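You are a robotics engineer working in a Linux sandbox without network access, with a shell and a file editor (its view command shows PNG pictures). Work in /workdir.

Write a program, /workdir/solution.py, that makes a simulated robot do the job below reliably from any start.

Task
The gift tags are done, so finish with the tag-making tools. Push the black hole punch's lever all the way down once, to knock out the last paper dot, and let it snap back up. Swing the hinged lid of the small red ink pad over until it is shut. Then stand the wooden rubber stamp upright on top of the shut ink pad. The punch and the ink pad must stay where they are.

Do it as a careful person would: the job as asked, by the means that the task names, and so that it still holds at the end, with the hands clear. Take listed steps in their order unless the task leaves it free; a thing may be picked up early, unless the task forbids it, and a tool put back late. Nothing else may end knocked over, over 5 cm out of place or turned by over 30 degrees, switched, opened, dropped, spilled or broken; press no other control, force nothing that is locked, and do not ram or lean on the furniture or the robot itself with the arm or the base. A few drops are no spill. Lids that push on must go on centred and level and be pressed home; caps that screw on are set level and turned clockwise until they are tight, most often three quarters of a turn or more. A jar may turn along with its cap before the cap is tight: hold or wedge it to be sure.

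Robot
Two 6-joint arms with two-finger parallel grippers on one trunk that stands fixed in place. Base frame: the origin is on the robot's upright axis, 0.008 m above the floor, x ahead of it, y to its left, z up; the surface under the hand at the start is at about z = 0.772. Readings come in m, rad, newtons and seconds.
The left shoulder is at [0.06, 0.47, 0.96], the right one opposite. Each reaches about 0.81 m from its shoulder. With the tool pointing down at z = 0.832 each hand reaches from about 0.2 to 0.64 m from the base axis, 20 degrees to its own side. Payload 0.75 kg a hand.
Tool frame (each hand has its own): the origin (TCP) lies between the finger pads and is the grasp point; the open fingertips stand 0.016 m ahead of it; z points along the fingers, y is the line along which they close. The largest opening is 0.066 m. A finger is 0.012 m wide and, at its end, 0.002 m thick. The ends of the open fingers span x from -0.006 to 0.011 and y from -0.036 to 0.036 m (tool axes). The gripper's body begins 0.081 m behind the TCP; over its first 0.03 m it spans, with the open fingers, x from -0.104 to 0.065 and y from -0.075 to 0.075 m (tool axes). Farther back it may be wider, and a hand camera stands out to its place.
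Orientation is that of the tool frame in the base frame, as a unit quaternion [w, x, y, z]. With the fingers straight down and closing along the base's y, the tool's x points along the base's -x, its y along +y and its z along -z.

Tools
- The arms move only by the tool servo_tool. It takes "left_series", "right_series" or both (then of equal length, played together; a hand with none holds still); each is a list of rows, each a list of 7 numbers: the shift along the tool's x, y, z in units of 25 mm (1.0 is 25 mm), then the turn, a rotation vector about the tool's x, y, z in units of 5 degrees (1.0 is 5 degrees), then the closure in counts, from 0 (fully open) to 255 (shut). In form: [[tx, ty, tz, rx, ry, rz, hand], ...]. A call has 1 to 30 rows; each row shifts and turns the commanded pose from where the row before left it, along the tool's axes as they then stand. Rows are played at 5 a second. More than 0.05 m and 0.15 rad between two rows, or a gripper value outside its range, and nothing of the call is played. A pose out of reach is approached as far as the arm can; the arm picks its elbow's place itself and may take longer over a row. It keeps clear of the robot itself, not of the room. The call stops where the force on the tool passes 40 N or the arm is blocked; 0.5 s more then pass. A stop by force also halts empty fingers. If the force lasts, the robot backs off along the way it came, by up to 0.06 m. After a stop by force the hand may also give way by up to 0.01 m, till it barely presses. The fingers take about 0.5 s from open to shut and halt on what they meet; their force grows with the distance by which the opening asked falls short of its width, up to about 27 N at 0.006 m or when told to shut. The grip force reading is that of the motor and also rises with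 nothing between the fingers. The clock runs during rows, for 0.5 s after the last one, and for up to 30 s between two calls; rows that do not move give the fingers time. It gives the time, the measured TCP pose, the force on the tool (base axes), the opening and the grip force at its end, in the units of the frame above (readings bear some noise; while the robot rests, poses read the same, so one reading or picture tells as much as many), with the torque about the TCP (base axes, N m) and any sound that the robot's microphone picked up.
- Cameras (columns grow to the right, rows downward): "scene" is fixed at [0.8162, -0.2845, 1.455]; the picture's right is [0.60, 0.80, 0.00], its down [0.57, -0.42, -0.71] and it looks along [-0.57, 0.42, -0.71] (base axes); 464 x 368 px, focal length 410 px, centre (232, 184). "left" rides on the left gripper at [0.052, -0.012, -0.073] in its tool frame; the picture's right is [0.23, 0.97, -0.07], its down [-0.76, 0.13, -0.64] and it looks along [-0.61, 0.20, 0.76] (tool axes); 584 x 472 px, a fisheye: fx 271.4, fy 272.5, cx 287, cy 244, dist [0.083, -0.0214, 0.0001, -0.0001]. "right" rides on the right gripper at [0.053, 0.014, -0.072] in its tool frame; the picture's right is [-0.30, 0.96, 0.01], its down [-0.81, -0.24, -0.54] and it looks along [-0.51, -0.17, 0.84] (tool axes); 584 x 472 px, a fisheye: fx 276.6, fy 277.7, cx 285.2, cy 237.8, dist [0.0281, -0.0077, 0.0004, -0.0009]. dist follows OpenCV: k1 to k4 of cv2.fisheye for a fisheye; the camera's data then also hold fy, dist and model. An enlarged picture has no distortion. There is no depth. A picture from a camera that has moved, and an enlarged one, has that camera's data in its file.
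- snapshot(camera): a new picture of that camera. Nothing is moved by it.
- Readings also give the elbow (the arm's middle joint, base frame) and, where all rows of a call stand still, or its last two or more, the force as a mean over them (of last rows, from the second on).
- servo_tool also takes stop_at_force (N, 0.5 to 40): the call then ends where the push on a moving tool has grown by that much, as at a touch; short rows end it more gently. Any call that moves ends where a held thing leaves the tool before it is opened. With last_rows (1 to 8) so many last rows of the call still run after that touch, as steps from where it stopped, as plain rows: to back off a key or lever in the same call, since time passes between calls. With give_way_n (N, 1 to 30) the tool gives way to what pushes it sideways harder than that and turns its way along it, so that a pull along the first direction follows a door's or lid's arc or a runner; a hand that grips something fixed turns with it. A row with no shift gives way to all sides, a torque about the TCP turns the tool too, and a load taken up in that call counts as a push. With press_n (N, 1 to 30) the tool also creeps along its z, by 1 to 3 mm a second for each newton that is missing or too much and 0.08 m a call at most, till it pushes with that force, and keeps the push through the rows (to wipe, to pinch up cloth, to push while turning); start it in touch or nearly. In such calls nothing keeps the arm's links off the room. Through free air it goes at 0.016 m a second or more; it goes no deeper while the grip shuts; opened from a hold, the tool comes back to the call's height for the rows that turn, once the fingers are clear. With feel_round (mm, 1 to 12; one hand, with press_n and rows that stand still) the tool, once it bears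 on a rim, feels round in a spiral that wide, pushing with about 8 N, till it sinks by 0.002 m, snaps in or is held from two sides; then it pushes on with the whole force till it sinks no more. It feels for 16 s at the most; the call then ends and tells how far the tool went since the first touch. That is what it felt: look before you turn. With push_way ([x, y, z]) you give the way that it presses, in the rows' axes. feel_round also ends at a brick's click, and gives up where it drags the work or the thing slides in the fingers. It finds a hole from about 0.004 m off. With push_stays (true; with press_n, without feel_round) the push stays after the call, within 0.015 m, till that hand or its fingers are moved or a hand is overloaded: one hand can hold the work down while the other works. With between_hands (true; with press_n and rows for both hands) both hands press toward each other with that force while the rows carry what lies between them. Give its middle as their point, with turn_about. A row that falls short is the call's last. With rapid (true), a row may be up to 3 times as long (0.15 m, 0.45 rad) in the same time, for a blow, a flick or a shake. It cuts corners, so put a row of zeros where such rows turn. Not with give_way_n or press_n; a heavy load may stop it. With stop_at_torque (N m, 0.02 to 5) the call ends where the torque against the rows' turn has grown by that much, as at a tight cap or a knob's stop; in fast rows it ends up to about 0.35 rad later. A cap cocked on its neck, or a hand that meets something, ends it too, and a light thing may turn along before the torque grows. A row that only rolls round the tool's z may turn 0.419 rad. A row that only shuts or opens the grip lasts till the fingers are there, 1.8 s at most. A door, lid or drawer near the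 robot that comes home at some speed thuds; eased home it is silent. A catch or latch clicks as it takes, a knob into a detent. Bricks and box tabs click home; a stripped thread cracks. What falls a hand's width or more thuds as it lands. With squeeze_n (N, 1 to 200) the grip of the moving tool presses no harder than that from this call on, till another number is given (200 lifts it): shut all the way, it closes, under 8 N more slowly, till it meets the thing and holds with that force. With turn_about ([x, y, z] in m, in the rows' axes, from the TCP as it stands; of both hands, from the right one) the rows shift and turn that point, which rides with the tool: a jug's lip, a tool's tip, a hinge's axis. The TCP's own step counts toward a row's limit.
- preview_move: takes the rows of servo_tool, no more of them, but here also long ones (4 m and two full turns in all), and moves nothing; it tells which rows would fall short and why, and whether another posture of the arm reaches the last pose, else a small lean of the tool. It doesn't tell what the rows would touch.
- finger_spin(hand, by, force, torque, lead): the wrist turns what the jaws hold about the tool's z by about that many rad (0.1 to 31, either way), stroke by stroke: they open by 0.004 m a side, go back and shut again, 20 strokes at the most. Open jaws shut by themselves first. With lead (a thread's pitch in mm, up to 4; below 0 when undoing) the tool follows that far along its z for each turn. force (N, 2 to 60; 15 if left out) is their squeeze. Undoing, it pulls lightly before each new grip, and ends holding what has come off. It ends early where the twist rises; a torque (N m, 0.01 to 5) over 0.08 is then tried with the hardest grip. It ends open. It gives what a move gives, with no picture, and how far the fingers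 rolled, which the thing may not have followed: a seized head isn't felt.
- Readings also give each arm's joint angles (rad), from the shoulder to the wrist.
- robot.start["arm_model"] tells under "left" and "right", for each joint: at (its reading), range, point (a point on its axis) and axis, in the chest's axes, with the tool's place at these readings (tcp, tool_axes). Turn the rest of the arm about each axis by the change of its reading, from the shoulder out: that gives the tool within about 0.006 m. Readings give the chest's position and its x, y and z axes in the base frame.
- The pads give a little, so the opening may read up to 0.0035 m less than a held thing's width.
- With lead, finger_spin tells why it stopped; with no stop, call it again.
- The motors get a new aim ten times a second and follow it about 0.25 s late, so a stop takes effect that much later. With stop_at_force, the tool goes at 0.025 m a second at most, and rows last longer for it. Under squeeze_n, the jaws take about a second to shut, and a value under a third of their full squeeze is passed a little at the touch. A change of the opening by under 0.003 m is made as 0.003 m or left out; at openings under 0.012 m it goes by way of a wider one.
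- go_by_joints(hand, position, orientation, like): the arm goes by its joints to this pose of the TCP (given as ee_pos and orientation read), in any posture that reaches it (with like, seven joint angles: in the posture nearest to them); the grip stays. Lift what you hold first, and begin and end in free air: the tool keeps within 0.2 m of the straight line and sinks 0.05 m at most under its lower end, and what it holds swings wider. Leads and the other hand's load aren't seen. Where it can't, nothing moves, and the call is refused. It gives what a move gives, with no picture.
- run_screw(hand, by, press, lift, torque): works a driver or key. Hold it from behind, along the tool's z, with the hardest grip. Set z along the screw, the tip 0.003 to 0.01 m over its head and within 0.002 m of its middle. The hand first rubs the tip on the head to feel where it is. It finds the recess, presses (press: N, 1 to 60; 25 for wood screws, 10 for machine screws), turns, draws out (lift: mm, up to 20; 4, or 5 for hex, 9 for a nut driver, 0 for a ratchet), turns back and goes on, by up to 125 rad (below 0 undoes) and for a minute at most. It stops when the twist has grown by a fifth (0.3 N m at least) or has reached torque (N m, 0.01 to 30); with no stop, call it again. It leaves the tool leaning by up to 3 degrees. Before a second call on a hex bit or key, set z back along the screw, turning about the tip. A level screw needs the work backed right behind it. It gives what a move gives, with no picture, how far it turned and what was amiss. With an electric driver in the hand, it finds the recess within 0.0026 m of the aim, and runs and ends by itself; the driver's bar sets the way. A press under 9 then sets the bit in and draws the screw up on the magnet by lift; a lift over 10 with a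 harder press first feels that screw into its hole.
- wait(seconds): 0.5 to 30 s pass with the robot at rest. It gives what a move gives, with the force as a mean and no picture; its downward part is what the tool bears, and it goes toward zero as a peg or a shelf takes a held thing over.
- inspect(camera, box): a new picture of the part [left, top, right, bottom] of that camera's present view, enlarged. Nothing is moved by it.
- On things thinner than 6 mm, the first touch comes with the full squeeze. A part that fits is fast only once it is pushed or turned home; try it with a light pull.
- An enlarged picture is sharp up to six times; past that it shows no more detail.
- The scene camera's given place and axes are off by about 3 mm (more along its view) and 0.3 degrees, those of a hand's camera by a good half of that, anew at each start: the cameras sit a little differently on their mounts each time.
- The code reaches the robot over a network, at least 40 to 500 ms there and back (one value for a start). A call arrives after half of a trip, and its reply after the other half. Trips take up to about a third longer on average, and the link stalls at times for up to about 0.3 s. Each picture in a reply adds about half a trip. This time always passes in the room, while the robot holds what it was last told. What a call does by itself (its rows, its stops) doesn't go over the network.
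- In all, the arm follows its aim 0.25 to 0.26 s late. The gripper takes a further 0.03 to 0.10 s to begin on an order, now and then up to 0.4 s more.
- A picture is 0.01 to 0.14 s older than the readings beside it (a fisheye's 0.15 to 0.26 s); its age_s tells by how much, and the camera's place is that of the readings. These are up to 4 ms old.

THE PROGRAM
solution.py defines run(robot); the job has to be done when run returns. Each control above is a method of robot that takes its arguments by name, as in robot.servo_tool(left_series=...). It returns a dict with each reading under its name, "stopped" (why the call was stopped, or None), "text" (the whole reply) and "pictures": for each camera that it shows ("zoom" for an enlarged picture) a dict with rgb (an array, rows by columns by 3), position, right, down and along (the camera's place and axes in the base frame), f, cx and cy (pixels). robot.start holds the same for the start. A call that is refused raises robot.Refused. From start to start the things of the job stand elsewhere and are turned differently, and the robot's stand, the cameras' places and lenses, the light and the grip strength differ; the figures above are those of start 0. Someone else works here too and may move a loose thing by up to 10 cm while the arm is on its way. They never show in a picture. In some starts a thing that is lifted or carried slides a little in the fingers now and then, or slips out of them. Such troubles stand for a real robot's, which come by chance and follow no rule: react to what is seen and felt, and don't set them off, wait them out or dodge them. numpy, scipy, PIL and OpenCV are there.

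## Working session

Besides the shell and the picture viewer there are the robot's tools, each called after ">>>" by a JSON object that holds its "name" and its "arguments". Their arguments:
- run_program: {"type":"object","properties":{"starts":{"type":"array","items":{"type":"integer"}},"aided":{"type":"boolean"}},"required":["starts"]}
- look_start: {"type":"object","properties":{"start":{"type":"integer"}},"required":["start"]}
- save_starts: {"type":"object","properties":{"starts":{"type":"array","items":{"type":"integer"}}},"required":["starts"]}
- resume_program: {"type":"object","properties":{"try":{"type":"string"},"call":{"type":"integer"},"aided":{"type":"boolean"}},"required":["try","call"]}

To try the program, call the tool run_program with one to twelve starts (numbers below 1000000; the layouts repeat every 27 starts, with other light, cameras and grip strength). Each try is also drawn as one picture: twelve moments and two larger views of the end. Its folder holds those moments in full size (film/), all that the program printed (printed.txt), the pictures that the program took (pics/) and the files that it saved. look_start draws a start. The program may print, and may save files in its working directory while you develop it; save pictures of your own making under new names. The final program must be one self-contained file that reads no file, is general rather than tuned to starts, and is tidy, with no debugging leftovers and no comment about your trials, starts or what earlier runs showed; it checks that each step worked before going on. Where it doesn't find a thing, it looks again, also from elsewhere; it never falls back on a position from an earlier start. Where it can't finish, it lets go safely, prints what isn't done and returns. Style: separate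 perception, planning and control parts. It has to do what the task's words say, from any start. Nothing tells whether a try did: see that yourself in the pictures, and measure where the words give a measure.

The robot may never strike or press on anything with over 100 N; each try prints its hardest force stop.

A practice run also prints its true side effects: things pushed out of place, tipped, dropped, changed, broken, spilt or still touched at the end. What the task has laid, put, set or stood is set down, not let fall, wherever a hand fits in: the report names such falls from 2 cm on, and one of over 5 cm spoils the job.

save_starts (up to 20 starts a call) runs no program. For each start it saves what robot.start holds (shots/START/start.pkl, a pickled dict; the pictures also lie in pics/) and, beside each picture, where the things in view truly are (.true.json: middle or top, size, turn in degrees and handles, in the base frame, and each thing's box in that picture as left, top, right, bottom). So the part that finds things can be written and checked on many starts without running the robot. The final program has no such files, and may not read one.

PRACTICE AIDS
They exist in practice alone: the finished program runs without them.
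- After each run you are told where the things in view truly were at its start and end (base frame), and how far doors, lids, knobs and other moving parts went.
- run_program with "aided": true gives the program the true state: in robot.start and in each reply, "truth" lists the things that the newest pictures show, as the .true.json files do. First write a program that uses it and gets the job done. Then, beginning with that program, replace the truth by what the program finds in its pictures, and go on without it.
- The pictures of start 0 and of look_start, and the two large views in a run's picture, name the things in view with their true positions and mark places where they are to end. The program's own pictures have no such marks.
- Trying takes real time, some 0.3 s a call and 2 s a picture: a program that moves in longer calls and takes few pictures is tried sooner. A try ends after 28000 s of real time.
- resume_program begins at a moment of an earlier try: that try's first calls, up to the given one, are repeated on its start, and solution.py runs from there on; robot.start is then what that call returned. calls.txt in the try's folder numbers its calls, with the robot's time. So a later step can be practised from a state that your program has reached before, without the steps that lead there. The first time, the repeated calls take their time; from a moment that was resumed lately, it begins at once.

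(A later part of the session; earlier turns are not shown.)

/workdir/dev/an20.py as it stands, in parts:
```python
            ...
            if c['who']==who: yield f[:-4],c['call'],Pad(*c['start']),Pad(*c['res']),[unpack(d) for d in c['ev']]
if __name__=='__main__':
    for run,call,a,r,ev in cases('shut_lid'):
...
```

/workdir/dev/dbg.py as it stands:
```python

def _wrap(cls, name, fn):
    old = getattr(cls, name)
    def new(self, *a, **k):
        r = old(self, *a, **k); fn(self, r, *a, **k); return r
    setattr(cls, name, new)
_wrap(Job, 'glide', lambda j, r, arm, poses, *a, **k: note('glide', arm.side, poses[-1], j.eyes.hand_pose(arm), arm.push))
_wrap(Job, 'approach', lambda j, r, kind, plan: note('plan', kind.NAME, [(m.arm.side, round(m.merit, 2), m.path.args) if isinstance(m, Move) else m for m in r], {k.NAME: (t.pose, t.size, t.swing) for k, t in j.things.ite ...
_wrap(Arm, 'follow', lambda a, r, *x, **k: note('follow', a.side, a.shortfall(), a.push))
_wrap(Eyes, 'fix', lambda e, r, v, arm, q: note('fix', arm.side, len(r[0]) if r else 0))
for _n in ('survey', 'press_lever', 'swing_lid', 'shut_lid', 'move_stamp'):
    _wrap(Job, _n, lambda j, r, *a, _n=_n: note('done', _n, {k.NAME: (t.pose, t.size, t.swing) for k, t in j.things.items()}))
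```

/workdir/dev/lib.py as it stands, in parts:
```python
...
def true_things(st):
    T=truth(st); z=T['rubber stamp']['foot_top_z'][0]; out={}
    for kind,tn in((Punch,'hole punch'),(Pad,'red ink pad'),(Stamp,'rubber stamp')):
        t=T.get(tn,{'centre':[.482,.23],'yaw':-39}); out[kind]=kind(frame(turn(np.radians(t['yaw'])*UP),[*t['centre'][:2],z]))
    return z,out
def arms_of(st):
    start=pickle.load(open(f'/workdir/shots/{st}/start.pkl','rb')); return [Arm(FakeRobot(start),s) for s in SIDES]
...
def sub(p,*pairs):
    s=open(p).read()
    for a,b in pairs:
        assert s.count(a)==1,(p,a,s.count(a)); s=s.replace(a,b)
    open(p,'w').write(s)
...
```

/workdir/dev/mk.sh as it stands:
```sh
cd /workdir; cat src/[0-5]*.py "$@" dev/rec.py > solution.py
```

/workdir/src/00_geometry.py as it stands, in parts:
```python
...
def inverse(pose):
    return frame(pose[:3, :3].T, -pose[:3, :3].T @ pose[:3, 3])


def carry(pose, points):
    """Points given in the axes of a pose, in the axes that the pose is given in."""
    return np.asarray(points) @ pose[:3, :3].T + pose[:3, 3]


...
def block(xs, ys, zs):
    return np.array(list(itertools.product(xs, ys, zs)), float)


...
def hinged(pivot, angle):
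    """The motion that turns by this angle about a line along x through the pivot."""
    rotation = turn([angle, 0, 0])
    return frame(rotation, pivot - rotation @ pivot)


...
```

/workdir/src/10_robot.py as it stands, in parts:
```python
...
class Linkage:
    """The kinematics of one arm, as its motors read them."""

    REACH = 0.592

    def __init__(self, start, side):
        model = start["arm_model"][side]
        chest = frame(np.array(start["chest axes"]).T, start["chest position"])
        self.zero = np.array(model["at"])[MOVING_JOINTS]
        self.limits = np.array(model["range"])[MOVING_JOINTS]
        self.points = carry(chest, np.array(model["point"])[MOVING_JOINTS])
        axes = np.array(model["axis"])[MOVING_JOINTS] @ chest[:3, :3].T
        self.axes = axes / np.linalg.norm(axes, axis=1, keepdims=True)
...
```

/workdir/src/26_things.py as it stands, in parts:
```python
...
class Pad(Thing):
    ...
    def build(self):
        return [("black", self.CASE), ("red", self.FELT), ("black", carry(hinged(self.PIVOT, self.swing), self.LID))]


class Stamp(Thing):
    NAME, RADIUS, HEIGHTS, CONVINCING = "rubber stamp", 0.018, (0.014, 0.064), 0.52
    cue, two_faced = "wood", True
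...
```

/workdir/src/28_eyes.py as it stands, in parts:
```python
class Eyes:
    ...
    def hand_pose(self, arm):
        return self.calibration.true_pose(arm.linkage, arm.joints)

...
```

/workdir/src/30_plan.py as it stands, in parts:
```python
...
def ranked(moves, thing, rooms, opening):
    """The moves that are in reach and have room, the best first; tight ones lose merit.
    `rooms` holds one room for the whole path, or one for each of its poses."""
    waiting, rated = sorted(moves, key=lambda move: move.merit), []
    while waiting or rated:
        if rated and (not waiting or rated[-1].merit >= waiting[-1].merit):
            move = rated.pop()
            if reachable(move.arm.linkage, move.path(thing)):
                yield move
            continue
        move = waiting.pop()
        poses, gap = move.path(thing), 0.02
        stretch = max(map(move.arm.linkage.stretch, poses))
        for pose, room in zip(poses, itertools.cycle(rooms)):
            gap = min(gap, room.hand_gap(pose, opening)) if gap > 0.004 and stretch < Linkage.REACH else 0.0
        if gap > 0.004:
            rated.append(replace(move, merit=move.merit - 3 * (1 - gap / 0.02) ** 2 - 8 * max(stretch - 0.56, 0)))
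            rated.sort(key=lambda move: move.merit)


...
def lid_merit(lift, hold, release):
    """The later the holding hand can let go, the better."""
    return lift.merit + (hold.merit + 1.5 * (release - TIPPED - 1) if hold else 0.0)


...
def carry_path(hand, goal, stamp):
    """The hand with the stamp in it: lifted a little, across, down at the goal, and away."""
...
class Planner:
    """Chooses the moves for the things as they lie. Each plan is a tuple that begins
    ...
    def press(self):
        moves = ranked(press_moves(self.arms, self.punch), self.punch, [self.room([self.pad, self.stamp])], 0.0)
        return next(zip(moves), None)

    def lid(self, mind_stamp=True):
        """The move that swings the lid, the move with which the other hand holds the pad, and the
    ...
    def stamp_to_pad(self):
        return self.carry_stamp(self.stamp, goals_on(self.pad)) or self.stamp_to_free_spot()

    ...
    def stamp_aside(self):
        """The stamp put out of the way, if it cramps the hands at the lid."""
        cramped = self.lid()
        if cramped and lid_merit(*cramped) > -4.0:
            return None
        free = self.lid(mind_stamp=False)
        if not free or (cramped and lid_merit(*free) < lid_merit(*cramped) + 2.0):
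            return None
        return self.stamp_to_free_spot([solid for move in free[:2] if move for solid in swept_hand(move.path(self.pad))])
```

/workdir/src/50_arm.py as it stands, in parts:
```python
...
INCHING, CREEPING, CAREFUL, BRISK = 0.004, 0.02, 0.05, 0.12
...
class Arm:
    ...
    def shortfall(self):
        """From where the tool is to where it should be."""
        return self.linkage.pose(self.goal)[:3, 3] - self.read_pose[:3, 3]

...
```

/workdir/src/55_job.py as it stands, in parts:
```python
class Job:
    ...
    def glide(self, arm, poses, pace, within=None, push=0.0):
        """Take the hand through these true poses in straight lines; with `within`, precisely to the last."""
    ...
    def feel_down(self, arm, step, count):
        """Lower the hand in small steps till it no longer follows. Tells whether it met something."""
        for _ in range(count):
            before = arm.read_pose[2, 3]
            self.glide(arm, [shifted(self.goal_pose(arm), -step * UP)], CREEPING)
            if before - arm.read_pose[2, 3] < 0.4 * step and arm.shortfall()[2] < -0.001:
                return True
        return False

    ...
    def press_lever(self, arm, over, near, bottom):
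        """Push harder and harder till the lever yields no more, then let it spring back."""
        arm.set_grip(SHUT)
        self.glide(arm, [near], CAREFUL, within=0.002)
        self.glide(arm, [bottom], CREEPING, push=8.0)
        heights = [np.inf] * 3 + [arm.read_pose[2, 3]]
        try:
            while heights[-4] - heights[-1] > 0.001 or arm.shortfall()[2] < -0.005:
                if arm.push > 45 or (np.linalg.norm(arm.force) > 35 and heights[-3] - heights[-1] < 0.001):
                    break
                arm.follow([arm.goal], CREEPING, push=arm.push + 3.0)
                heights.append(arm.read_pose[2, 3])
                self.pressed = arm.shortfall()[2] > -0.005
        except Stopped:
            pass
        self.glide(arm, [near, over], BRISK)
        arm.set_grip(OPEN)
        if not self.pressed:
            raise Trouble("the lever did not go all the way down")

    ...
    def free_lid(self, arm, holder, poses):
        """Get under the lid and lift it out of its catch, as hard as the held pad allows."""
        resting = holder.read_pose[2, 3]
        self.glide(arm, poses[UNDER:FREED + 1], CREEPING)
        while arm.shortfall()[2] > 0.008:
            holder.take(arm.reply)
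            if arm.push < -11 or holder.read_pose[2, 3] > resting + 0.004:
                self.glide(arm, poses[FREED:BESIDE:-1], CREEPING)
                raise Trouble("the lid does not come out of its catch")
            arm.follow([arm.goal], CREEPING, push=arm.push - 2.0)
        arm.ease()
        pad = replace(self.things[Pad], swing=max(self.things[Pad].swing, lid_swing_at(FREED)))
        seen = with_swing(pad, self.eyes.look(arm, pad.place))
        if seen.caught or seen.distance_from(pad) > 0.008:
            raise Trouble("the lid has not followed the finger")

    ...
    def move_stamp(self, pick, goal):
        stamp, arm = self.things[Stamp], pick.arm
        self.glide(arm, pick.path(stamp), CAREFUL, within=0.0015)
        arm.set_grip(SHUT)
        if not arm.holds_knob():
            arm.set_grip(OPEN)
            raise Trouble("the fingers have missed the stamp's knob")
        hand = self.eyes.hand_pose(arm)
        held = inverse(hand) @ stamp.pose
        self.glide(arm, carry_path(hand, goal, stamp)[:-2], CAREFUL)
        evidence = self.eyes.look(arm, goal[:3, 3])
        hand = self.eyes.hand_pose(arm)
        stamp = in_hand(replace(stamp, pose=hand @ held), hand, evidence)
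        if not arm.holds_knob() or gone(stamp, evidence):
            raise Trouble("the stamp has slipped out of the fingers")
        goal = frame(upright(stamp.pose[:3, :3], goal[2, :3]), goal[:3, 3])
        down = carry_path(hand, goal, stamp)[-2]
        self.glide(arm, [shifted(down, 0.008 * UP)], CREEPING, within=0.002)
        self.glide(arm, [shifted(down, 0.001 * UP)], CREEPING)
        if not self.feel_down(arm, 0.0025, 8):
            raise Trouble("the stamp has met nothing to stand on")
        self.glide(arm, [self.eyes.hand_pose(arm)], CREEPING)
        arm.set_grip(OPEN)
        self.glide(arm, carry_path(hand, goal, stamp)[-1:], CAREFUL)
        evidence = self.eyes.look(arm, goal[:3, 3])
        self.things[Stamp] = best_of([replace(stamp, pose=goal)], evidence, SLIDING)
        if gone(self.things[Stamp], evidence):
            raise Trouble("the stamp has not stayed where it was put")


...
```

```bash
cd /workdir && sed -n 60,95p src/22_calib.py; cat dev/an13.py; cat src/00_geometry.py
```

```text
        effect[:, first:first + 18] = np.hstack([jacobian, jacobian * linkage.gravity(joints), np.eye(6)])
        return pose, effect

    def true_pose(self, linkage, joints):
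        pose, effect = self.effects(linkage, joints)
        return nudged(pose, effect @ self.state)

    def joints_for(self, linkage, pose, near):
        """The joint readings, close to the given ones, at which the tool truly has this pose."""
        for _ in range(4):
            jacobian = linkage.pose_and_jacobian(near)[1]
            error = twist_between(self.true_pose(linkage, near), pose)
            near = near + jacobian.T @ np.linalg.solve(jacobian @ jacobian.T + 1e-5 * np.eye(6), error)
        if np.abs(error).max() > 0.002:
            raise Trouble("a pose on the way is out of the arm's reach")
        return near

    def learn(self, linkage, joints, seen_pose):
        """Take in a tool pose that the hand's camera has measured, unless it is far-fetched."""
        pose, effect = self.effects(linkage, joints)
        drift = self.first_column(linkage) + 12 + np.arange(6)
        effect[:, drift + 6] = np.kron(np.eye(2), pose[:3, :3])
        self.covariance[drift, drift] += np.square(self.DRIFT)
        surprise = twist_between(pose, seen_pose) - effect @ self.state
        weight = np.linalg.inv(effect @ self.covariance @ effect.T + np.diag(np.square(self.NOISE)))
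        if surprise @ weight @ surprise > 400:
            return False
        gain = self.covariance @ effect.T @ weight
        self.state = self.state + gain @ surprise
        self.covariance = self.covariance - gain @ effect @ self.covariance
        return True


import sys; sys.path.insert(0,'/workdir/dev')
from lib import *
from multiprocessing import Pool
class Tb:
    def __init__(s,z): s.height=z
    def bare_spots(s): return block(np.arange(.35,.6,.03),np.arange(-.36,.37,.03),[s.height])
def d(p):
    if not p: return 'none'
    l,h,rel=p; e,i,sk,le,f=l.path.args
    return f'{lid_merit(*p):.1f} r{rel} {l.arm.side[0]} {l.merit:.1f} y{e[1]*1e3:.0f} s{np.degrees(sk):.0f} l{np.degrees(le):.0f}'
def one(st):
    z,T=true_things(st); P=Planner(arms_of(st),T,Tb(z)); t0=time.time(); p=P.lid(); o=f'{st} {d(p)} {time.time()-t0:.0f}s'
    if not p or lid_merit(*p)<-3:
        a=P.stamp_aside(); o+=f' || {d(P.lid(False))} aside {a and a[1][:2,3]}'
    P.pad=replace(P.pad,swing=np.pi); q=P.stamp_to_pad()
    return o+('' if q and q[1][2,3]>z+.01 else ' NO STAMP')
for o in Pool(2).imap(one,range(27)): print(o)
"""Press the hole punch, shut the ink pad, and stand the rubber stamp on it.

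The scene camera gives a map of the table's grain. Every picture of a hand camera
is matched against that map, which tells where the hand truly is. The things are
found by fitting simple solids to the pictures, moves are planned in joint space
round those solids, and each step is checked by camera before the next one.
"""
import itertools
from dataclasses import dataclass, replace
from functools import cached_property, lru_cache, partial

import cv2
import numpy as np
from scipy.optimize import least_squares
from scipy.spatial import ConvexHull
from scipy.spatial.transform import Rotation

# ======================================================================================
# Geometry
# ======================================================================================

SIDES = {"left": 1.0, "right": -1.0}
UP = np.array([0.0, 0.0, 1.0])
FINGERS_DOWN = np.diag([-1.0, 1.0, -1.0])


class Trouble(Exception):
    """A step cannot go on the way it was planned."""


def turn(vector):
    """The rotation matrix of a rotation vector."""
    return cv2.Rodrigues(np.array(vector, float))[0]


def turn_vector(matrix):
    return Rotation.from_matrix(matrix).as_rotvec()


def frame(rotation, position):
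    pose = np.eye(4)
    pose[:3, :3] = rotation
    pose[:3, 3] = position
    return pose


def inverse(pose):
    return frame(pose[:3, :3].T, -pose[:3, :3].T @ pose[:3, 3])


def carry(pose, points):
    """Points given in the axes of a pose, in the axes that the pose is given in."""
    return np.asarray(points) @ pose[:3, :3].T + pose[:3, 3]


def shifted(pose, shift):
    return frame(pose[:3, :3], pose[:3, 3] + shift)


def nudged(pose, twist):
    """The pose shifted by twist[:3] and turned about its own origin by twist[3:]."""
    return frame(turn(twist[3:]) @ pose[:3, :3], pose[:3, 3] + twist[:3])


def twist_between(first, second):
    return np.r_[second[:3, 3] - first[:3, 3], turn_vector(second[:3, :3] @ first[:3, :3].T)]


def turn_between(first, second):
    return np.linalg.norm(twist_between(first, second)[3:])


def level(angle):
    """The level unit vector at this angle from the base's x."""
    return np.array([np.cos(angle), np.sin(angle), 0.0])


def bearing(vector):
    return np.arctan2(vector[1], vector[0])


def wrapped(angle, period=2 * np.pi):
    return (angle + period / 2) % period - period / 2


def upright(rotation, own_axis):
    """The rotation tipped just so far that one of its own axes points up."""
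    axis = rotation @ own_axis
    across = np.cross(axis, UP)
    return turn(across / (np.linalg.norm(across) + 1e-12) * np.arctan2(np.linalg.norm(across), axis[2])) @ rotation


def tool_axes(heading, lean, roll=0.0):
    """Fingers that point down, tipped by lean towards heading and rolled about their length."""
    return turn(heading * UP) @ turn([0, -lean, 0]) @ FINGERS_DOWN @ turn([0, 0, roll])


def tool_at(axes, own_point, place):
    """The tool pose with these axes that has one of the tool's own points at this place."""
    return frame(axes, place - axes @ own_point)


def block(xs, ys, zs):
    return np.array(list(itertools.product(xs, ys, zs)), float)


def rounded_block(half_width, ys, zs, radius):
    """A block with rounded upright edges."""
    arc = radius * np.array([[0.0, 1.0], [0.3, 0.3], [1.0, 0.0]])
    return np.vstack([block((x - half_width, half_width - x), (ys[0] + y, ys[1] - y), zs) for x, y in arc])


def lathed(*profile):
    """A round solid from pairs of height and radius."""
    return np.array([radius * level(angle) + height * UP
                     for height, radius in profile for angle in np.arange(16) * np.pi / 8])


def hinged(pivot, angle):
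    """The motion that turns by this angle about a line along x through the pivot."""
    rotation = turn([angle, 0, 0])
    return frame(rotation, pivot - rotation @ pivot)


def climb(score, start, steps, halvings):
    """Pattern search for the parameters with the highest score."""
    best, steps = np.array(start, float), np.array(steps, float)
    top = score(best)
    for _ in range(halvings + 1):
        for _ in range(12):
            before = best
            for step in np.diag(steps)[steps > 0]:
                for trial in (best + step, best - step):
                    value = score(trial)
                    if value > top:
                        best, top = trial, value
                        break
            if best is before:
                break
            value = score(2 * best - before)
            if value > top:
                best, top = 2 * best - before, value
        steps = steps / 2
    return best, top
```

```bash
cd /workdir && python - <<'E'
import sys; sys.path.insert(0,'/workdir/dev')
from lib import *
sub('src/30_plan.py',("""            rated.append(replace(move, merit=move.merit - 3 * (1 - gap / 0.02) ** 2 - 8 * max(stretch - 0.56, 0)))
""","""            strain = 3 * (1 - gap / 0.02) ** 2 + (max(stretch - 0.535, 0) / 0.04) ** 2
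            rated.append(replace(move, merit=move.merit - strain))
"""),("the best first; tight ones lose merit.","the best first; tight and far ones lose merit."))
sub('src/22_calib.py',("        if np.abs(error).max() > 0.002:\n","        if np.abs(error).max() > 0.002 or near[2] < linkage.LEAST_BEND:\n"))
sub('src/10_robot.py',("    REACH = 0.592\n","    REACH, LEAST_BEND = 0.592, 0.45\n"))
E
cat > dev/an13.py <<'E'
import sys; sys.path.insert(0,'/workdir/dev')
from lib import *
from multiprocessing import Pool
class Tb:
    def __init__(s,z): s.height=z
    def bare_spots(s): return block(np.arange(.35,.6,.03),np.arange(-.36,.37,.03),[s.height])
def S(m,t): return '%.0f'%(1000*max(map(m.arm.linkage.stretch,m.path(t))))
def d(p,pad):
    if not p: return 'none'
    l,h,rel=p; e,i,sk,le,f=l.path.args
    return f'{lid_merit(*p):.1f} r{rel} {l.arm.side[0]} y{e[1]*1e3:.0f} s{np.degrees(sk):.0f} l{np.degrees(le):.0f} {S(l,pad)} {S(h,pad)}'
def one(st):
    z,T=true_things(st); P=Planner(arms_of(st),T,Tb(z)); m,=P.press(); t0=time.time(); p=P.lid(); o=f'{st} P {S(m,P.punch)} l{np.degrees(np.arccos(-m.path.args[0][2,2])):.0f} | {d(p,P.pad)} {time.time()-t0:.0f}s'
    if not p or lid_merit(*p)<-4:
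        a=P.stamp_aside(); o+=f' || {d(P.lid(False),P.pad)} aside {a and a[1][:2,3]}'
    P.pad=replace(P.pad,swing=np.pi); q=P.stamp_to_pad()
    if not(q and q[1][2,3]>z+.01): return o+' NO STAMP'
    h=q[0].path(P.stamp)[-1]
    return o+f' | S {q[0].arm.side[0]} l{np.degrees(np.arccos(-h[2,2])):.0f} {1000*max(map(q[0].arm.linkage.stretch,carry_path(h,q[1],P.stamp))):.0f}'
if __name__=='__main__':
    for o in Pool(2).imap(one,range(27)): print(o)
E
export OMP_NUM_THREADS=1 OPENBLAS_NUM_THREADS=1; python dev/an13.py
```

```text
0 P 500 l0 | -1.9 r12 l y83 s0 l58 450 537 4s | S r l35 548
1 P 500 l0 | -3.3 r12 l y83 s-15 l58 571 470 3s | S r l5 531
2 P 535 l0 | -2.5 r12 l y74 s0 l58 498 546 4s | S r l20 533
3 P 540 l0 | -2.8 r12 l y63 s0 l58 402 528 3s | S r l35 539
4 P 489 l0 | -2.9 r12 l y74 s30 l58 489 480 4s | S r l20 539
5 P 469 l0 | -2.4 r12 r y74 s-15 l58 556 434 4s | S r l35 520
6 P 461 l0 | -2.0 r12 l y83 s0 l58 489 482 4s | S r l5 493
7 P 543 l7 | -2.1 r12 l y83 s15 l58 540 532 4s | S r l20 547
8 P 530 l0 | -4.6 r11 r y83 s15 l58 471 495 4s || -4.4 r11 r y83 s15 l58 471 495 aside None | S r l35 511
9 P 491 l0 | -3.1 r12 l y69 s-15 l58 559 491 4s | S r l20 544
10 P 445 l0 | -4.0 r12 l y83 s30 l58 382 562 4s || -4.0 r12 l y83 s30 l58 382 562 aside None | S r l48 539
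11 P 417 l0 | -1.6 r12 l y83 s0 l58 431 431 4s | S r l20 533
12 P 513 l0 | -1.8 r12 r y83 s-15 l58 533 464 5s | S r l35 522
13 P 522 l0 | -5.0 r12 l y63 s15 l58 537 527 4s || -5.0 r12 l y63 s15 l58 537 527 aside None | S r l20 534
14 P 481 l0 | -4.6 r12 r y83 s-30 l58 582 506 2s || -2.4 r12 r y74 s30 l58 503 506 aside [ 0.35 -0.09] | S r l48 540
15 P 492 l0 | -3.9 r12 l y83 s15 l51 583 529 2s | S r l48 522
16 P 537 l7 | -6.7 r11 l y83 s-15 l58 407 575 3s || -6.7 r11 l y83 s-15 l58 407 575 aside None | S r l48 555
17 P 488 l0 | -2.3 r12 l y83 s15 l58 559 488 2s | S r l20 546
18 P 498 l0 | -4.9 r12 r y83 s-30 l44 487 454 6s || -2.1 r12 r y83 s0 l58 515 476 aside [ 0.35 -0.24] | S r l20 550
19 P 519 l0 | none 1s || -1.8 r12 r y74 s0 l58 445 397 aside [ 0.41 -0.21] | S r l20 538
20 P 514 l0 | -4.3 r11 r y83 s45 l58 497 517 4s || -4.0 r11 r y74 s-30 l58 530 517 aside None | S r l35 539
21 P 509 l0 | -3.5 r12 l y74 s-15 l58 471 509 3s | S r l5 508
22 P 517 l0 | -4.5 r12 r y83 s-15 l58 407 517 5s || -2.7 r12 r y83 s0 l58 440 517 aside None | S r l20 530
23 P 520 l0 | -3.9 r11 r y83 s0 l58 497 446 4s | S r l35 545
24 P 514 l0 | -1.7 r12 r y74 s0 l58 505 453 3s | S r l35 511
25 P 540 l7 | -1.9 r12 r y83 s-15 l58 532 520 2s | S r l20 528
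26 P 550 l0 | -6.5 r12 l y63 s-15 l44 578 539 2s || -6.4 r12 l y63 s-15 l44 578 539 aside None | S r l35 540
```

```bash
cd /workdir && python - <<'E'
import sys; sys.path.insert(0,'/workdir/dev')
from lib import *
sub('src/30_plan.py',("lid_merit(*cramped) > -4.0","lid_merit(*cramped) > -5.2"))
sub('src/55_job.py',("if before - arm.read_pose[2, 3] < 0.4 * step and","if abs(before - arm.read_pose[2, 3]) < 0.4 * step and"),
("        self.glide(arm, [self.eyes.hand_pose(arm)], CREEPING)\n",""),
("""        held = inverse(hand) @ stamp.pose
""","""        held = inverse(hand) @ stamp.pose
        self.things[Stamp] = replace(stamp, pose=goal)
"""),
("while heights[-4] - heights[-1] > 0.001 or arm.shortfall()[2] < -0.005:","while arm.push < 25 or heights[-4] - heights[-1] > 0.0007 or not self.pressed:"),
("""        pad = replace(self.things[Pad], swing=max(""","""        self.things[Pad] = pad = replace(self.things[Pad], swing=max("""))
sub('src/26_things.py',("""("black", carry(hinged(self.PIVOT, self.swing), self.LID))]
""","""("black", carry(hinged(self.PIVOT, self.swing), self.LID))]

    def ways_to_lie(self, height):
        return [self] + [replace(self, swing=swing) for swing in np.linspace(0, self.FULL_SWING, 3) if not self.caught]
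"""))
E
bash dev/mk.sh dev/dbg.py
```

```text
(no output)
```

>>> {"name": "run_program", "arguments": {"starts": [23,26,15,24,25,49,41,45]}}

```text
start 23: the program ran to its end; ended at 299 s after 135 calls; force stops 0; side effects: none; picture: runs/023_start23/film.png
truly, at the start (base frame, m): hole punch lever middle [0.489, 0.214, 0.841], turned to -0.0 degrees (shut 0.0, open 16.0); ink pad lid middle [0.403, 0.01, 0.796], turned to -0.0 degrees (shut 0.0, open 180.0); rubber stamp middle [0.576, -0.151, 0.824], turned 165.0 degrees; red ink pad middle [0.45, 0.042, 0.793], turned 124.0 degrees; hole punch middle [0.497, 0.219, 0.803], turned -59.0 degrees; fox card middle [0.606, -0.09, 0.786], turned -91.0 degrees
truly, at the end (base frame, m): hole punch lever middle [0.489, 0.214, 0.841], turned to -0.0 degrees (shut 0.0, open 16.0); ink pad lid middle [0.451, 0.043, 0.8], turned to 180.0 degrees (shut 0.0, open 180.0); rubber stamp middle [0.453, 0.045, 0.841], turned 126.0 degrees; red ink pad middle [0.452, 0.044, 0.793], turned 125.0 degrees; hole punch middle [0.498, 0.219, 0.803], turned -59.0 degrees; clear wrapper middle [0.596, -0.428, 0.79], its own corners [[0.562, -0.421, 0.785], [0.568, -0.446, 0.785], [0.629, -0.428, 0.785], [0.626, -0.413, 0.786]], 72% lying open
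truly, parts that move: hole punch lever turns from 0 (shut) to 16 (open) degrees: -0 at the start, -0 to 16 on the way, -0 at the end; ink pad lid turns from 0 (shut) to 180 (open) degrees: -0 at the start, -0 to 180 on the way, 180 at the end
Done: the punch was pressed once, and the stamp stands on the shut ink pad.

start 26: the program ran to its end; ended at 396 s after 196 calls; force stops 0; side effects: none; picture: runs/023_start26/film.png
truly, at the start (base frame, m): hole punch lever middle [0.484, 0.134, 0.842], turned to -0.0 degrees (shut 0.0, open 16.0); ink pad lid middle [0.533, 0.026, 0.797], turned to -0.0 degrees (shut 0.0, open 180.0); rubber stamp middle [0.469, -0.225, 0.825], turned 145.0 degrees; red ink pad middle [0.532, -0.03, 0.794], turned -1.0 degrees; hole punch middle [0.494, 0.132, 0.805], turned -102.0 degrees; fox card middle [0.573, -0.177, 0.787], turned -34.0 degrees; paper hat cutout middle [0.593, -0.12, 0.787], turned 103.0 degrees; frosted paper sprig middle [0.62, -0.195, 0.787], turned 39.0 degrees
truly, at the end (base frame, m): hole punch lever middle [0.484, 0.134, 0.842], turned to -0.0 degrees (shut 0.0, open 16.0); ink pad lid middle [0.543, 0.026, 0.797], turned to -0.0 degrees (shut 0.0, open 180.0); rubber stamp middle [0.469, -0.225, 0.825], turned 145.0 degrees; red ink pad middle [0.536, -0.03, 0.794], turned -7.0 degrees; hole punch middle [0.494, 0.132, 0.805], turned -102.0 degrees; fox card middle [0.573, -0.177, 0.787], turned -34.0 degrees
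truly, parts that move: hole punch lever turns from 0 (shut) to 16 (open) degrees: -0 at the start, -0 to 16 on the way, -0 at the end; ink pad lid turns from 0 (shut) to 180 (open) degrees: -0 at the start, -0 to 0.2 on the way, -0 at the end
Trouble: the lid has not followed the finger.
Trouble: the hands cannot get at the ink pad.
Trouble: the hands cannot get at the ink pad.
Trouble: the hands cannot get at the ink pad.
Trouble: the hands cannot get at the ink pad.
Trouble: the hands cannot get at the ink pad.
Not done: shutting the ink pad; standing the stamp on the ink pad.

start 15: the program ran to its end; ended at 194 s after 99 calls; force stops 0; side effects: ink pad lid is still touched; picture: runs/023_start15/film.png
truly, at the start (base frame, m): hole punch lever middle [0.449, 0.196, 0.842], turned to -0.0 degrees (shut 0.0, open 16.0); ink pad lid middle [0.505, 0.099, 0.798], turned to -0.0 degrees (shut 0.0, open 180.0); rubber stamp middle [0.574, -0.225, 0.827], turned -103.0 degrees; red ink pad middle [0.473, 0.052, 0.796], turned -35.0 degrees; hole punch middle [0.459, 0.197, 0.805], turned -84.0 degrees; greeting card middle [0.617, 0.244, 0.788], turned -29.0 degrees; fox card middle [0.585, -0.081, 0.788], turned -13.0 degrees; patterned paper sheet middle [0.608, 0.421, 0.788], its own corners [[0.54, 0.483, 0.788], [0.545, 0.353, 0.788], [0.675, 0.358, 0.788], [0.67, 0.488, 0.788]], 100% lying open; paper hat cutout middle [0.637, -0.017, 0.788], turned 121.0 degrees; foam tape roll middle [0.645, 0.077, 0.792], turned -84.0 degrees; frosted paper sprig middle [0.667, -0.08, 0.788], turned 52.0 degrees; plywood sledge shape middle [0.664, 0.012, 0.79], turned 76.0 degrees; paper poinsettia middle [0.667, 0.015, 0.788], turned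 69.0 degrees; paper baubles cutout middle [0.683, -0.021, 0.789], turned -124.0 degrees; paper deer cutout middle [0.692, -0.096, 0.789], turned 30.0 degrees; paper poinsettia middle [0.682, 0.032, 0.788], turned -8.0 degrees
truly, at the end (base frame, m): hole punch lever middle [0.45, 0.196, 0.842], turned to -0.0 degrees (shut 0.0, open 16.0); ink pad lid middle [0.473, 0.049, 0.803], turned to 180.0 degrees (shut 0.0, open 180.0); rubber stamp middle [0.574, -0.225, 0.827], turned -103.0 degrees; red ink pad middle [0.472, 0.048, 0.796], turned -37.0 degrees; fox card middle [0.585, -0.081, 0.788], turned -13.0 degrees; paper hat cutout middle [0.637, -0.017, 0.788], turned 121.0 degrees; foam tape roll middle [0.645, 0.077, 0.792], turned -84.0 degrees; hole punch middle [0.459, 0.197, 0.805], turned -84.0 degrees; plywood sledge shape middle [0.664, 0.012, 0.79], turned 76.0 degrees; paper poinsettia middle [0.667, 0.015, 0.788], turned 69.0 degrees; paper poinsettia middle [0.682, 0.032, 0.788], turned -8.0 degrees; paper baubles cutout middle [0.683, -0.021, 0.789], turned -124.0 degrees; frosted paper sprig middle [0.667, -0.08, 0.788], turned 52.0 degrees; paper poinsettia middle [0.698, 0.013, 0.788], turned 5.0 degrees; paper snowball cutout middle [0.701, -0.008, 0.788], turned 18.0 degrees; small paper poinsettia middle [0.711, -0.006, 0.789], turned 94.0 degrees
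truly, parts that move: hole punch lever turns from 0 (shut) to 16 (open) degrees: -0 at the start, -0 to 16 on the way, -0 at the end; ink pad lid turns from 0 (shut) to 180 (open) degrees: -0 at the start, -0 to 180 on the way, 180 at the end
Trouble: row 1 steps farther than a row can; nothing moved.
Trouble in letting go: row 1 steps farther than a row can; nothing moved.
Trouble: row 1 steps farther than a row can; nothing moved.
Trouble in letting go: row 1 steps farther than a row can; nothing moved.
Trouble: row 1 steps farther than a row can; nothing moved.
Trouble in letting go: row 1 steps farther than a row can; nothing moved.
Trouble: row 1 steps farther than a row can; nothing moved.
Trouble in letting go: row 1 steps farther than a row can; nothing moved.
Trouble: row 1 steps farther than a row can; nothing moved.
Trouble in letting go: row 1 steps farther than a row can; nothing moved.
Trouble: row 1 steps farther than a row can; nothing moved.
Trouble in letting go: row 1 steps farther than a row can; nothing moved.
Not done: shutting the ink pad; standing the stamp on the ink pad.

start 24: the program ran to its end; ended at 849 s after 384 calls; force stops 3, the hardest at 40 N; side effects: ink pad was pushed out of place; picture: runs/023_start24/film.png
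truly, at the start (base frame, m): hole punch lever middle [0.458, 0.152, 0.831], turned to -0.0 degrees (shut 0.0, open 16.0); ink pad lid middle [0.452, 0.039, 0.787], turned to -0.0 degrees (shut 0.0, open 180.0); rubber stamp middle [0.406, -0.189, 0.816], turned 105.0 degrees; red ink pad middle [0.396, 0.045, 0.785], turned -97.0 degrees; hole punch middle [0.465, 0.145, 0.794], turned -133.0 degrees; fox card middle [0.571, -0.138, 0.777], turned -68.0 degrees; paper hat cutout middle [0.591, -0.102, 0.778], turned 127.0 degrees; frosted paper sprig middle [0.616, -0.168, 0.777], turned 41.0 degrees; plywood sledge shape middle [0.631, -0.077, 0.779], turned 65.0 degrees; paper poinsettia middle [0.634, -0.074, 0.777], turned 58.0 degrees; foam tape roll middle [0.624, -0.009, 0.781], turned -95.0 degrees; paper baubles cutout middle [0.643, -0.113, 0.778], turned -135.0 degrees; paper deer cutout middle [0.638, -0.188, 0.778], turned 19.0 degrees; paper poinsettia middle [0.652, -0.06, 0.777], turned -19.0 degrees; paper poinsettia middle [0.665, -0.083, 0.777], turned -6.0 degrees; small paper poinsettia middle [0.673, -0.103, 0.778], turned 83.0 degrees
truly, at the end (base frame, m): hole punch lever middle [0.458, 0.152, 0.831], turned to -0.0 degrees (shut 0.0, open 16.0); ink pad lid middle [0.362, 0.069, 0.787], turned to -0.0 degrees (shut 0.0, open 180.0); rubber stamp middle [0.406, -0.189, 0.816], turned 105.0 degrees; red ink pad middle [0.318, 0.104, 0.785], turned -128.0 degrees; hole punch middle [0.465, 0.145, 0.794], turned -133.0 degrees
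truly, parts that move: hole punch lever turns from 0 (shut) to 16 (open) degrees: -0 at the start, -0 to 16 on the way, -0 at the end; ink pad lid turns from 0 (shut) to 180 (open) degrees: -0 at the start, -0 to 0.2 on the way, -0 at the end
Trouble: the right arm was stopped: stopped in row 14 (right hand): the force on the tool passed its limit at 40 N (the readings are from after the stop); the commanded pose is now the measured one.
Trouble: the right arm was stopped: stopped in row 15 (right hand): the force on the tool passed its limit at 40 N (the readings are from after the stop); the commanded pose is now the measured one.
Trouble: the right arm was stopped: stopped in row 3 (right hand): the force on the tool passed its limit at 40 N (the readings are from after the stop); the commanded pose is now the measured one.
Trouble: the lid is still open.
Trouble: the lid has not followed the finger.
Trouble: the lid has not followed the finger.
Not done: shutting the ink pad; standing the stamp on the ink pad.

start 25: the program ran to its end; ended at 269 s after 135 calls; force stops 0; side effects: none; picture: runs/023_start25/film.png
truly, at the start (base frame, m): hole punch lever middle [0.454, 0.08, 0.835], turned to -0.0 degrees (shut 0.0, open 16.0); ink pad lid middle [0.471, -0.089, 0.79], turned to -0.0 degrees (shut 0.0, open 180.0); rubber stamp middle [0.436, -0.237, 0.818], turned 136.0 degrees; red ink pad middle [0.444, -0.04, 0.787], turned -151.0 degrees; hole punch middle [0.464, 0.08, 0.798], turned -89.0 degrees; greeting card middle [0.619, 0.09, 0.779], turned -31.0 degrees; paper hat cutout middle [0.585, -0.163, 0.78], turned 134.0 degrees; fox card middle [0.572, -0.278, 0.78], turned -65.0 degrees; foam tape roll middle [0.621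, -0.073, 0.784], turned -92.0 degrees; frosted paper sprig middle [0.621, -0.232, 0.779], turned 44.0 degrees; plywood sledge shape middle [0.631, -0.141, 0.782], turned 68.0 degrees; patterned paper sheet middle [0.633, 0.272, 0.78], its own corners [[0.575, 0.343, 0.78], [0.562, 0.214, 0.779], [0.691, 0.201, 0.779], [0.704, 0.33, 0.779]], 100% lying open; paper poinsettia middle [0.634, -0.138, 0.779], turned 61.0 degrees; paper baubles cutout middle [0.645, -0.176, 0.781], turned -133.0 degrees; paper deer cutout middle [0.643, -0.251, 0.78], turned 21.0 degrees; paper poinsettia middle [0.651, -0.123, 0.78], turned -16.0 degrees
truly, at the end (base frame, m): hole punch lever middle [0.455, 0.08, 0.835], turned to -0.0 degrees (shut 0.0, open 16.0); ink pad lid middle [0.445, -0.039, 0.794], turned to 180.0 degrees (shut 0.0, open 180.0); rubber stamp middle [0.446, -0.041, 0.835], turned -149.0 degrees; red ink pad middle [0.444, -0.038, 0.787], turned -149.0 degrees; hole punch middle [0.465, 0.08, 0.798], turned -89.0 degrees; fox card middle [0.572, -0.278, 0.78], turned -65.0 degrees; paper hat cutout middle [0.585, -0.163, 0.78], turned 134.0 degrees
truly, parts that move: hole punch lever turns from 0 (shut) to 16 (open) degrees: -0 at the start, -0 to 16 on the way, -0 at the end; ink pad lid turns from 0 (shut) to 180 (open) degrees: -0 at the start, -0 to 180 on the way, 180 at the end
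Done: the punch was pressed once, and the stamp stands on the shut ink pad.

start 49: the program ran to its end; ended at 295 s after 131 calls; force stops 0; side effects: none; picture: runs/023_start49/film.png
truly, at the start (base frame, m): hole punch lever middle [0.437, 0.126, 0.839], turned to -0.0 degrees (shut 0.0, open 16.0); ink pad lid middle [0.435, -0.119, 0.792], turned to -0.0 degrees (shut 0.0, open 180.0); rubber stamp middle [0.446, -0.221, 0.821], turned -129.0 degrees; red ink pad middle [0.449, -0.064, 0.79], turned 165.0 degrees; hole punch middle [0.446, 0.122, 0.8], turned -115.0 degrees; foam tape roll middle [0.599, -0.012, 0.786], turned -92.0 degrees; paper hat cutout middle [0.563, -0.09, 0.783], turned 70.0 degrees; greeting card middle [0.591, 0.171, 0.782], turned -86.0 degrees; fox card middle [0.554, -0.151, 0.782], turned -100.0 degrees; plywood sledge shape middle [0.609, -0.08, 0.784], turned 67.0 degrees; paper poinsettia middle [0.612, -0.077, 0.782], turned 60.0 degrees; paper poinsettia middle [0.629, -0.062, 0.782], turned -17.0 degrees; frosted paper sprig middle [0.598, -0.171, 0.782], turned 43.0 degrees; paper baubles cutout middle [0.623, -0.115, 0.783], turned -133.0 degrees; paper poinsettia middle [0.643, -0.084, 0.782], turned -4.0 degrees; paper deer cutout middle [0.62, -0.19, 0.783], turned 21.0 degrees
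truly, at the end (base frame, m): hole punch lever middle [0.437, 0.126, 0.839], turned to -0.0 degrees (shut 0.0, open 16.0); ink pad lid middle [0.449, -0.064, 0.797], turned to 180.0 degrees (shut 0.0, open 180.0); rubber stamp middle [0.45, -0.06, 0.838], turned 161.0 degrees; red ink pad middle [0.45, -0.062, 0.79], turned 162.0 degrees; hole punch middle [0.447, 0.122, 0.8], turned -115.0 degrees; fox card middle [0.554, -0.151, 0.782], turned -100.0 degrees; greeting card middle [0.591, 0.171, 0.782], turned -86.0 degrees; patterned paper sheet middle [0.614, 0.333, 0.782], its own corners [[0.556, 0.405, 0.782], [0.542, 0.276, 0.782], [0.671, 0.262, 0.782], [0.685, 0.391, 0.782]], 100% lying open; clear wrapper middle [0.568, -0.499, 0.787], its own corners [[0.534, -0.494, 0.782], [0.541, -0.518, 0.782], [0.601, -0.497, 0.782], [0.597, -0.483, 0.782]], 72% lying open
truly, parts that move: hole punch lever turns from 0 (shut) to 16 (open) degrees: -0 at the start, -0 to 16 on the way, -0 at the end; ink pad lid turns from 0 (shut) to 180 (open) degrees: -0 at the start, -0 to 180 on the way, 180 at the end
Done: the punch was pressed once, and the stamp stands on the shut ink pad.

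start 41: the program ran to its end; ended at 700 s after 317 calls; force stops 0; side effects: ink pad tipped; ink pad was pushed out of place; ink pad is still touched; picture: runs/023_start41/film.png
truly, at the start (base frame, m): hole punch lever middle [0.437, 0.191, 0.839], turned to -0.0 degrees (shut 0.0, open 16.0); ink pad lid middle [0.555, -0.026, 0.795], turned to -0.0 degrees (shut 0.0, open 180.0); rubber stamp middle [0.466, -0.1, 0.823], turned 38.0 degrees; red ink pad middle [0.519, 0.018, 0.792], turned -141.0 degrees; hole punch middle [0.447, 0.19, 0.802], turned -97.0 degrees; greeting card middle [0.593, 0.235, 0.785], turned -77.0 degrees; foam tape roll middle [0.616, 0.064, 0.789], turned -88.0 degrees; paper hat cutout middle [0.596, -0.019, 0.785], turned 103.0 degrees; fox card middle [0.608, -0.074, 0.785], turned -52.0 degrees; frosted paper sprig middle [0.627, -0.094, 0.784], turned 47.0 degrees; patterned paper sheet middle [0.604, 0.409, 0.785], its own corners [[0.542, 0.476, 0.785], [0.537, 0.346, 0.784], [0.667, 0.342, 0.785], [0.672, 0.472, 0.784]], 100% lying open; paper poinsettia middle [0.633, 0.0, 0.784], turned 65.0 degrees; plywood sledge shape middle [0.63, -0.003, 0.787], turned 72.0 degrees; paper poinsettia middle [0.65, 0.016, 0.785], turned -13.0 degrees; paper deer cutout middle [0.65, -0.112, 0.785], turned 25.0 degrees; paper baubles cutout middle [0.647, -0.037, 0.786], turned -129.0 degrees
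truly, at the end (base frame, m): hole punch lever middle [0.402, 0.189, 0.839], turned to -0.0 degrees (shut 0.0, open 16.0); ink pad lid middle [0.262, 0.28, 0.984], turned to -0.0 degrees (shut 0.0, open 180.0); rubber stamp middle [0.321, -0.064, 0.823], turned 2.0 degrees; red ink pad middle [0.233, 0.256, 1.027], turned -12.0 degrees; hole punch middle [0.411, 0.188, 0.802], turned -99.0 degrees; greeting card middle [0.593, 0.235, 0.785], turned -77.0 degrees
truly, parts that move: hole punch lever turns from 0 (shut) to 16 (open) degrees: -0 at the start, -0 to 16 on the way, -0 at the end; ink pad lid turns from 0 (shut) to 180 (open) degrees: -0 at the start, -0 to 44.6 on the way, -0 at the end
Trouble: the ink pad has shifted.
Trouble: the hands cannot get at the rubber stamp.
Trouble: the hands cannot get at the rubber stamp.
Trouble: the hands cannot get at the rubber stamp.
Trouble: the ink pad is nowhere to be seen.
Trouble: the hands cannot get at the rubber stamp.
Trouble: the hands cannot get at the rubber stamp.
Not done: standing the stamp on the ink pad.

start 45: the program ran to its end; ended at 298 s after 136 calls; force stops 0; side effects: none; picture: runs/023_start45/film.png
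truly, at the start (base frame, m): hole punch lever middle [0.439, 0.162, 0.832], turned to -0.0 degrees (shut 0.0, open 16.0); ink pad lid middle [0.439, -0.047, 0.788], turned to -0.0 degrees (shut 0.0, open 180.0); rubber stamp middle [0.467, -0.163, 0.816], turned 173.0 degrees; red ink pad middle [0.432, 0.009, 0.785], turned -173.0 degrees; hole punch middle [0.448, 0.162, 0.795], turned -94.0 degrees; greeting card middle [0.591, 0.211, 0.777], turned -81.0 degrees; foam tape roll middle [0.608, 0.037, 0.782], turned -89.0 degrees; paper hat cutout middle [0.59, -0.055, 0.778], turned 94.0 degrees; plywood sledge shape middle [0.622, -0.03, 0.779], turned 71.0 degrees; paper poinsettia middle [0.625, -0.027, 0.777], turned 64.0 degrees; fox card middle [0.555, -0.116, 0.778], turned -69.0 degrees; paper poinsettia middle [0.641, -0.011, 0.778], turned -13.0 degrees; paper baubles cutout middle [0.638, -0.064, 0.778], turned -129.0 degrees; paper poinsettia middle [0.656, -0.032, 0.777], turned 0.0 degrees; patterned paper sheet middle [0.6, 0.383, 0.777], its own corners [[0.538, 0.451, 0.777], [0.533, 0.321, 0.777], [0.662, 0.315, 0.777], [0.668, 0.445, 0.777]], 100% lying open; frosted paper sprig middle [0.617, -0.121, 0.777], turned 47.0 degrees
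truly, at the end (base frame, m): hole punch lever middle [0.439, 0.162, 0.832], turned to -0.0 degrees (shut 0.0, open 16.0); ink pad lid middle [0.431, 0.008, 0.792], turned to 180.0 degrees (shut 0.0, open 180.0); rubber stamp middle [0.43, 0.007, 0.833], turned -174.0 degrees; red ink pad middle [0.431, 0.01, 0.785], turned -174.0 degrees; hole punch middle [0.448, 0.161, 0.795], turned -94.0 degrees; greeting card middle [0.591, 0.211, 0.777], turned -81.0 degrees; fox card middle [0.555, -0.116, 0.778], turned -69.0 degrees; patterned paper sheet middle [0.6, 0.383, 0.777], its own corners [[0.538, 0.451, 0.777], [0.533, 0.321, 0.777], [0.662, 0.315, 0.777], [0.668, 0.445, 0.777]], 100% lying open
truly, parts that move: hole punch lever turns from 0 (shut) to 16 (open) degrees: -0 at the start, -0 to 16 on the way, -0 at the end; ink pad lid turns from 0 (shut) to 180 (open) degrees: -0 at the start, -0 to 180 on the way, 180 at the end
Done: the punch was pressed once, and the stamp stands on the shut ink pad.
```

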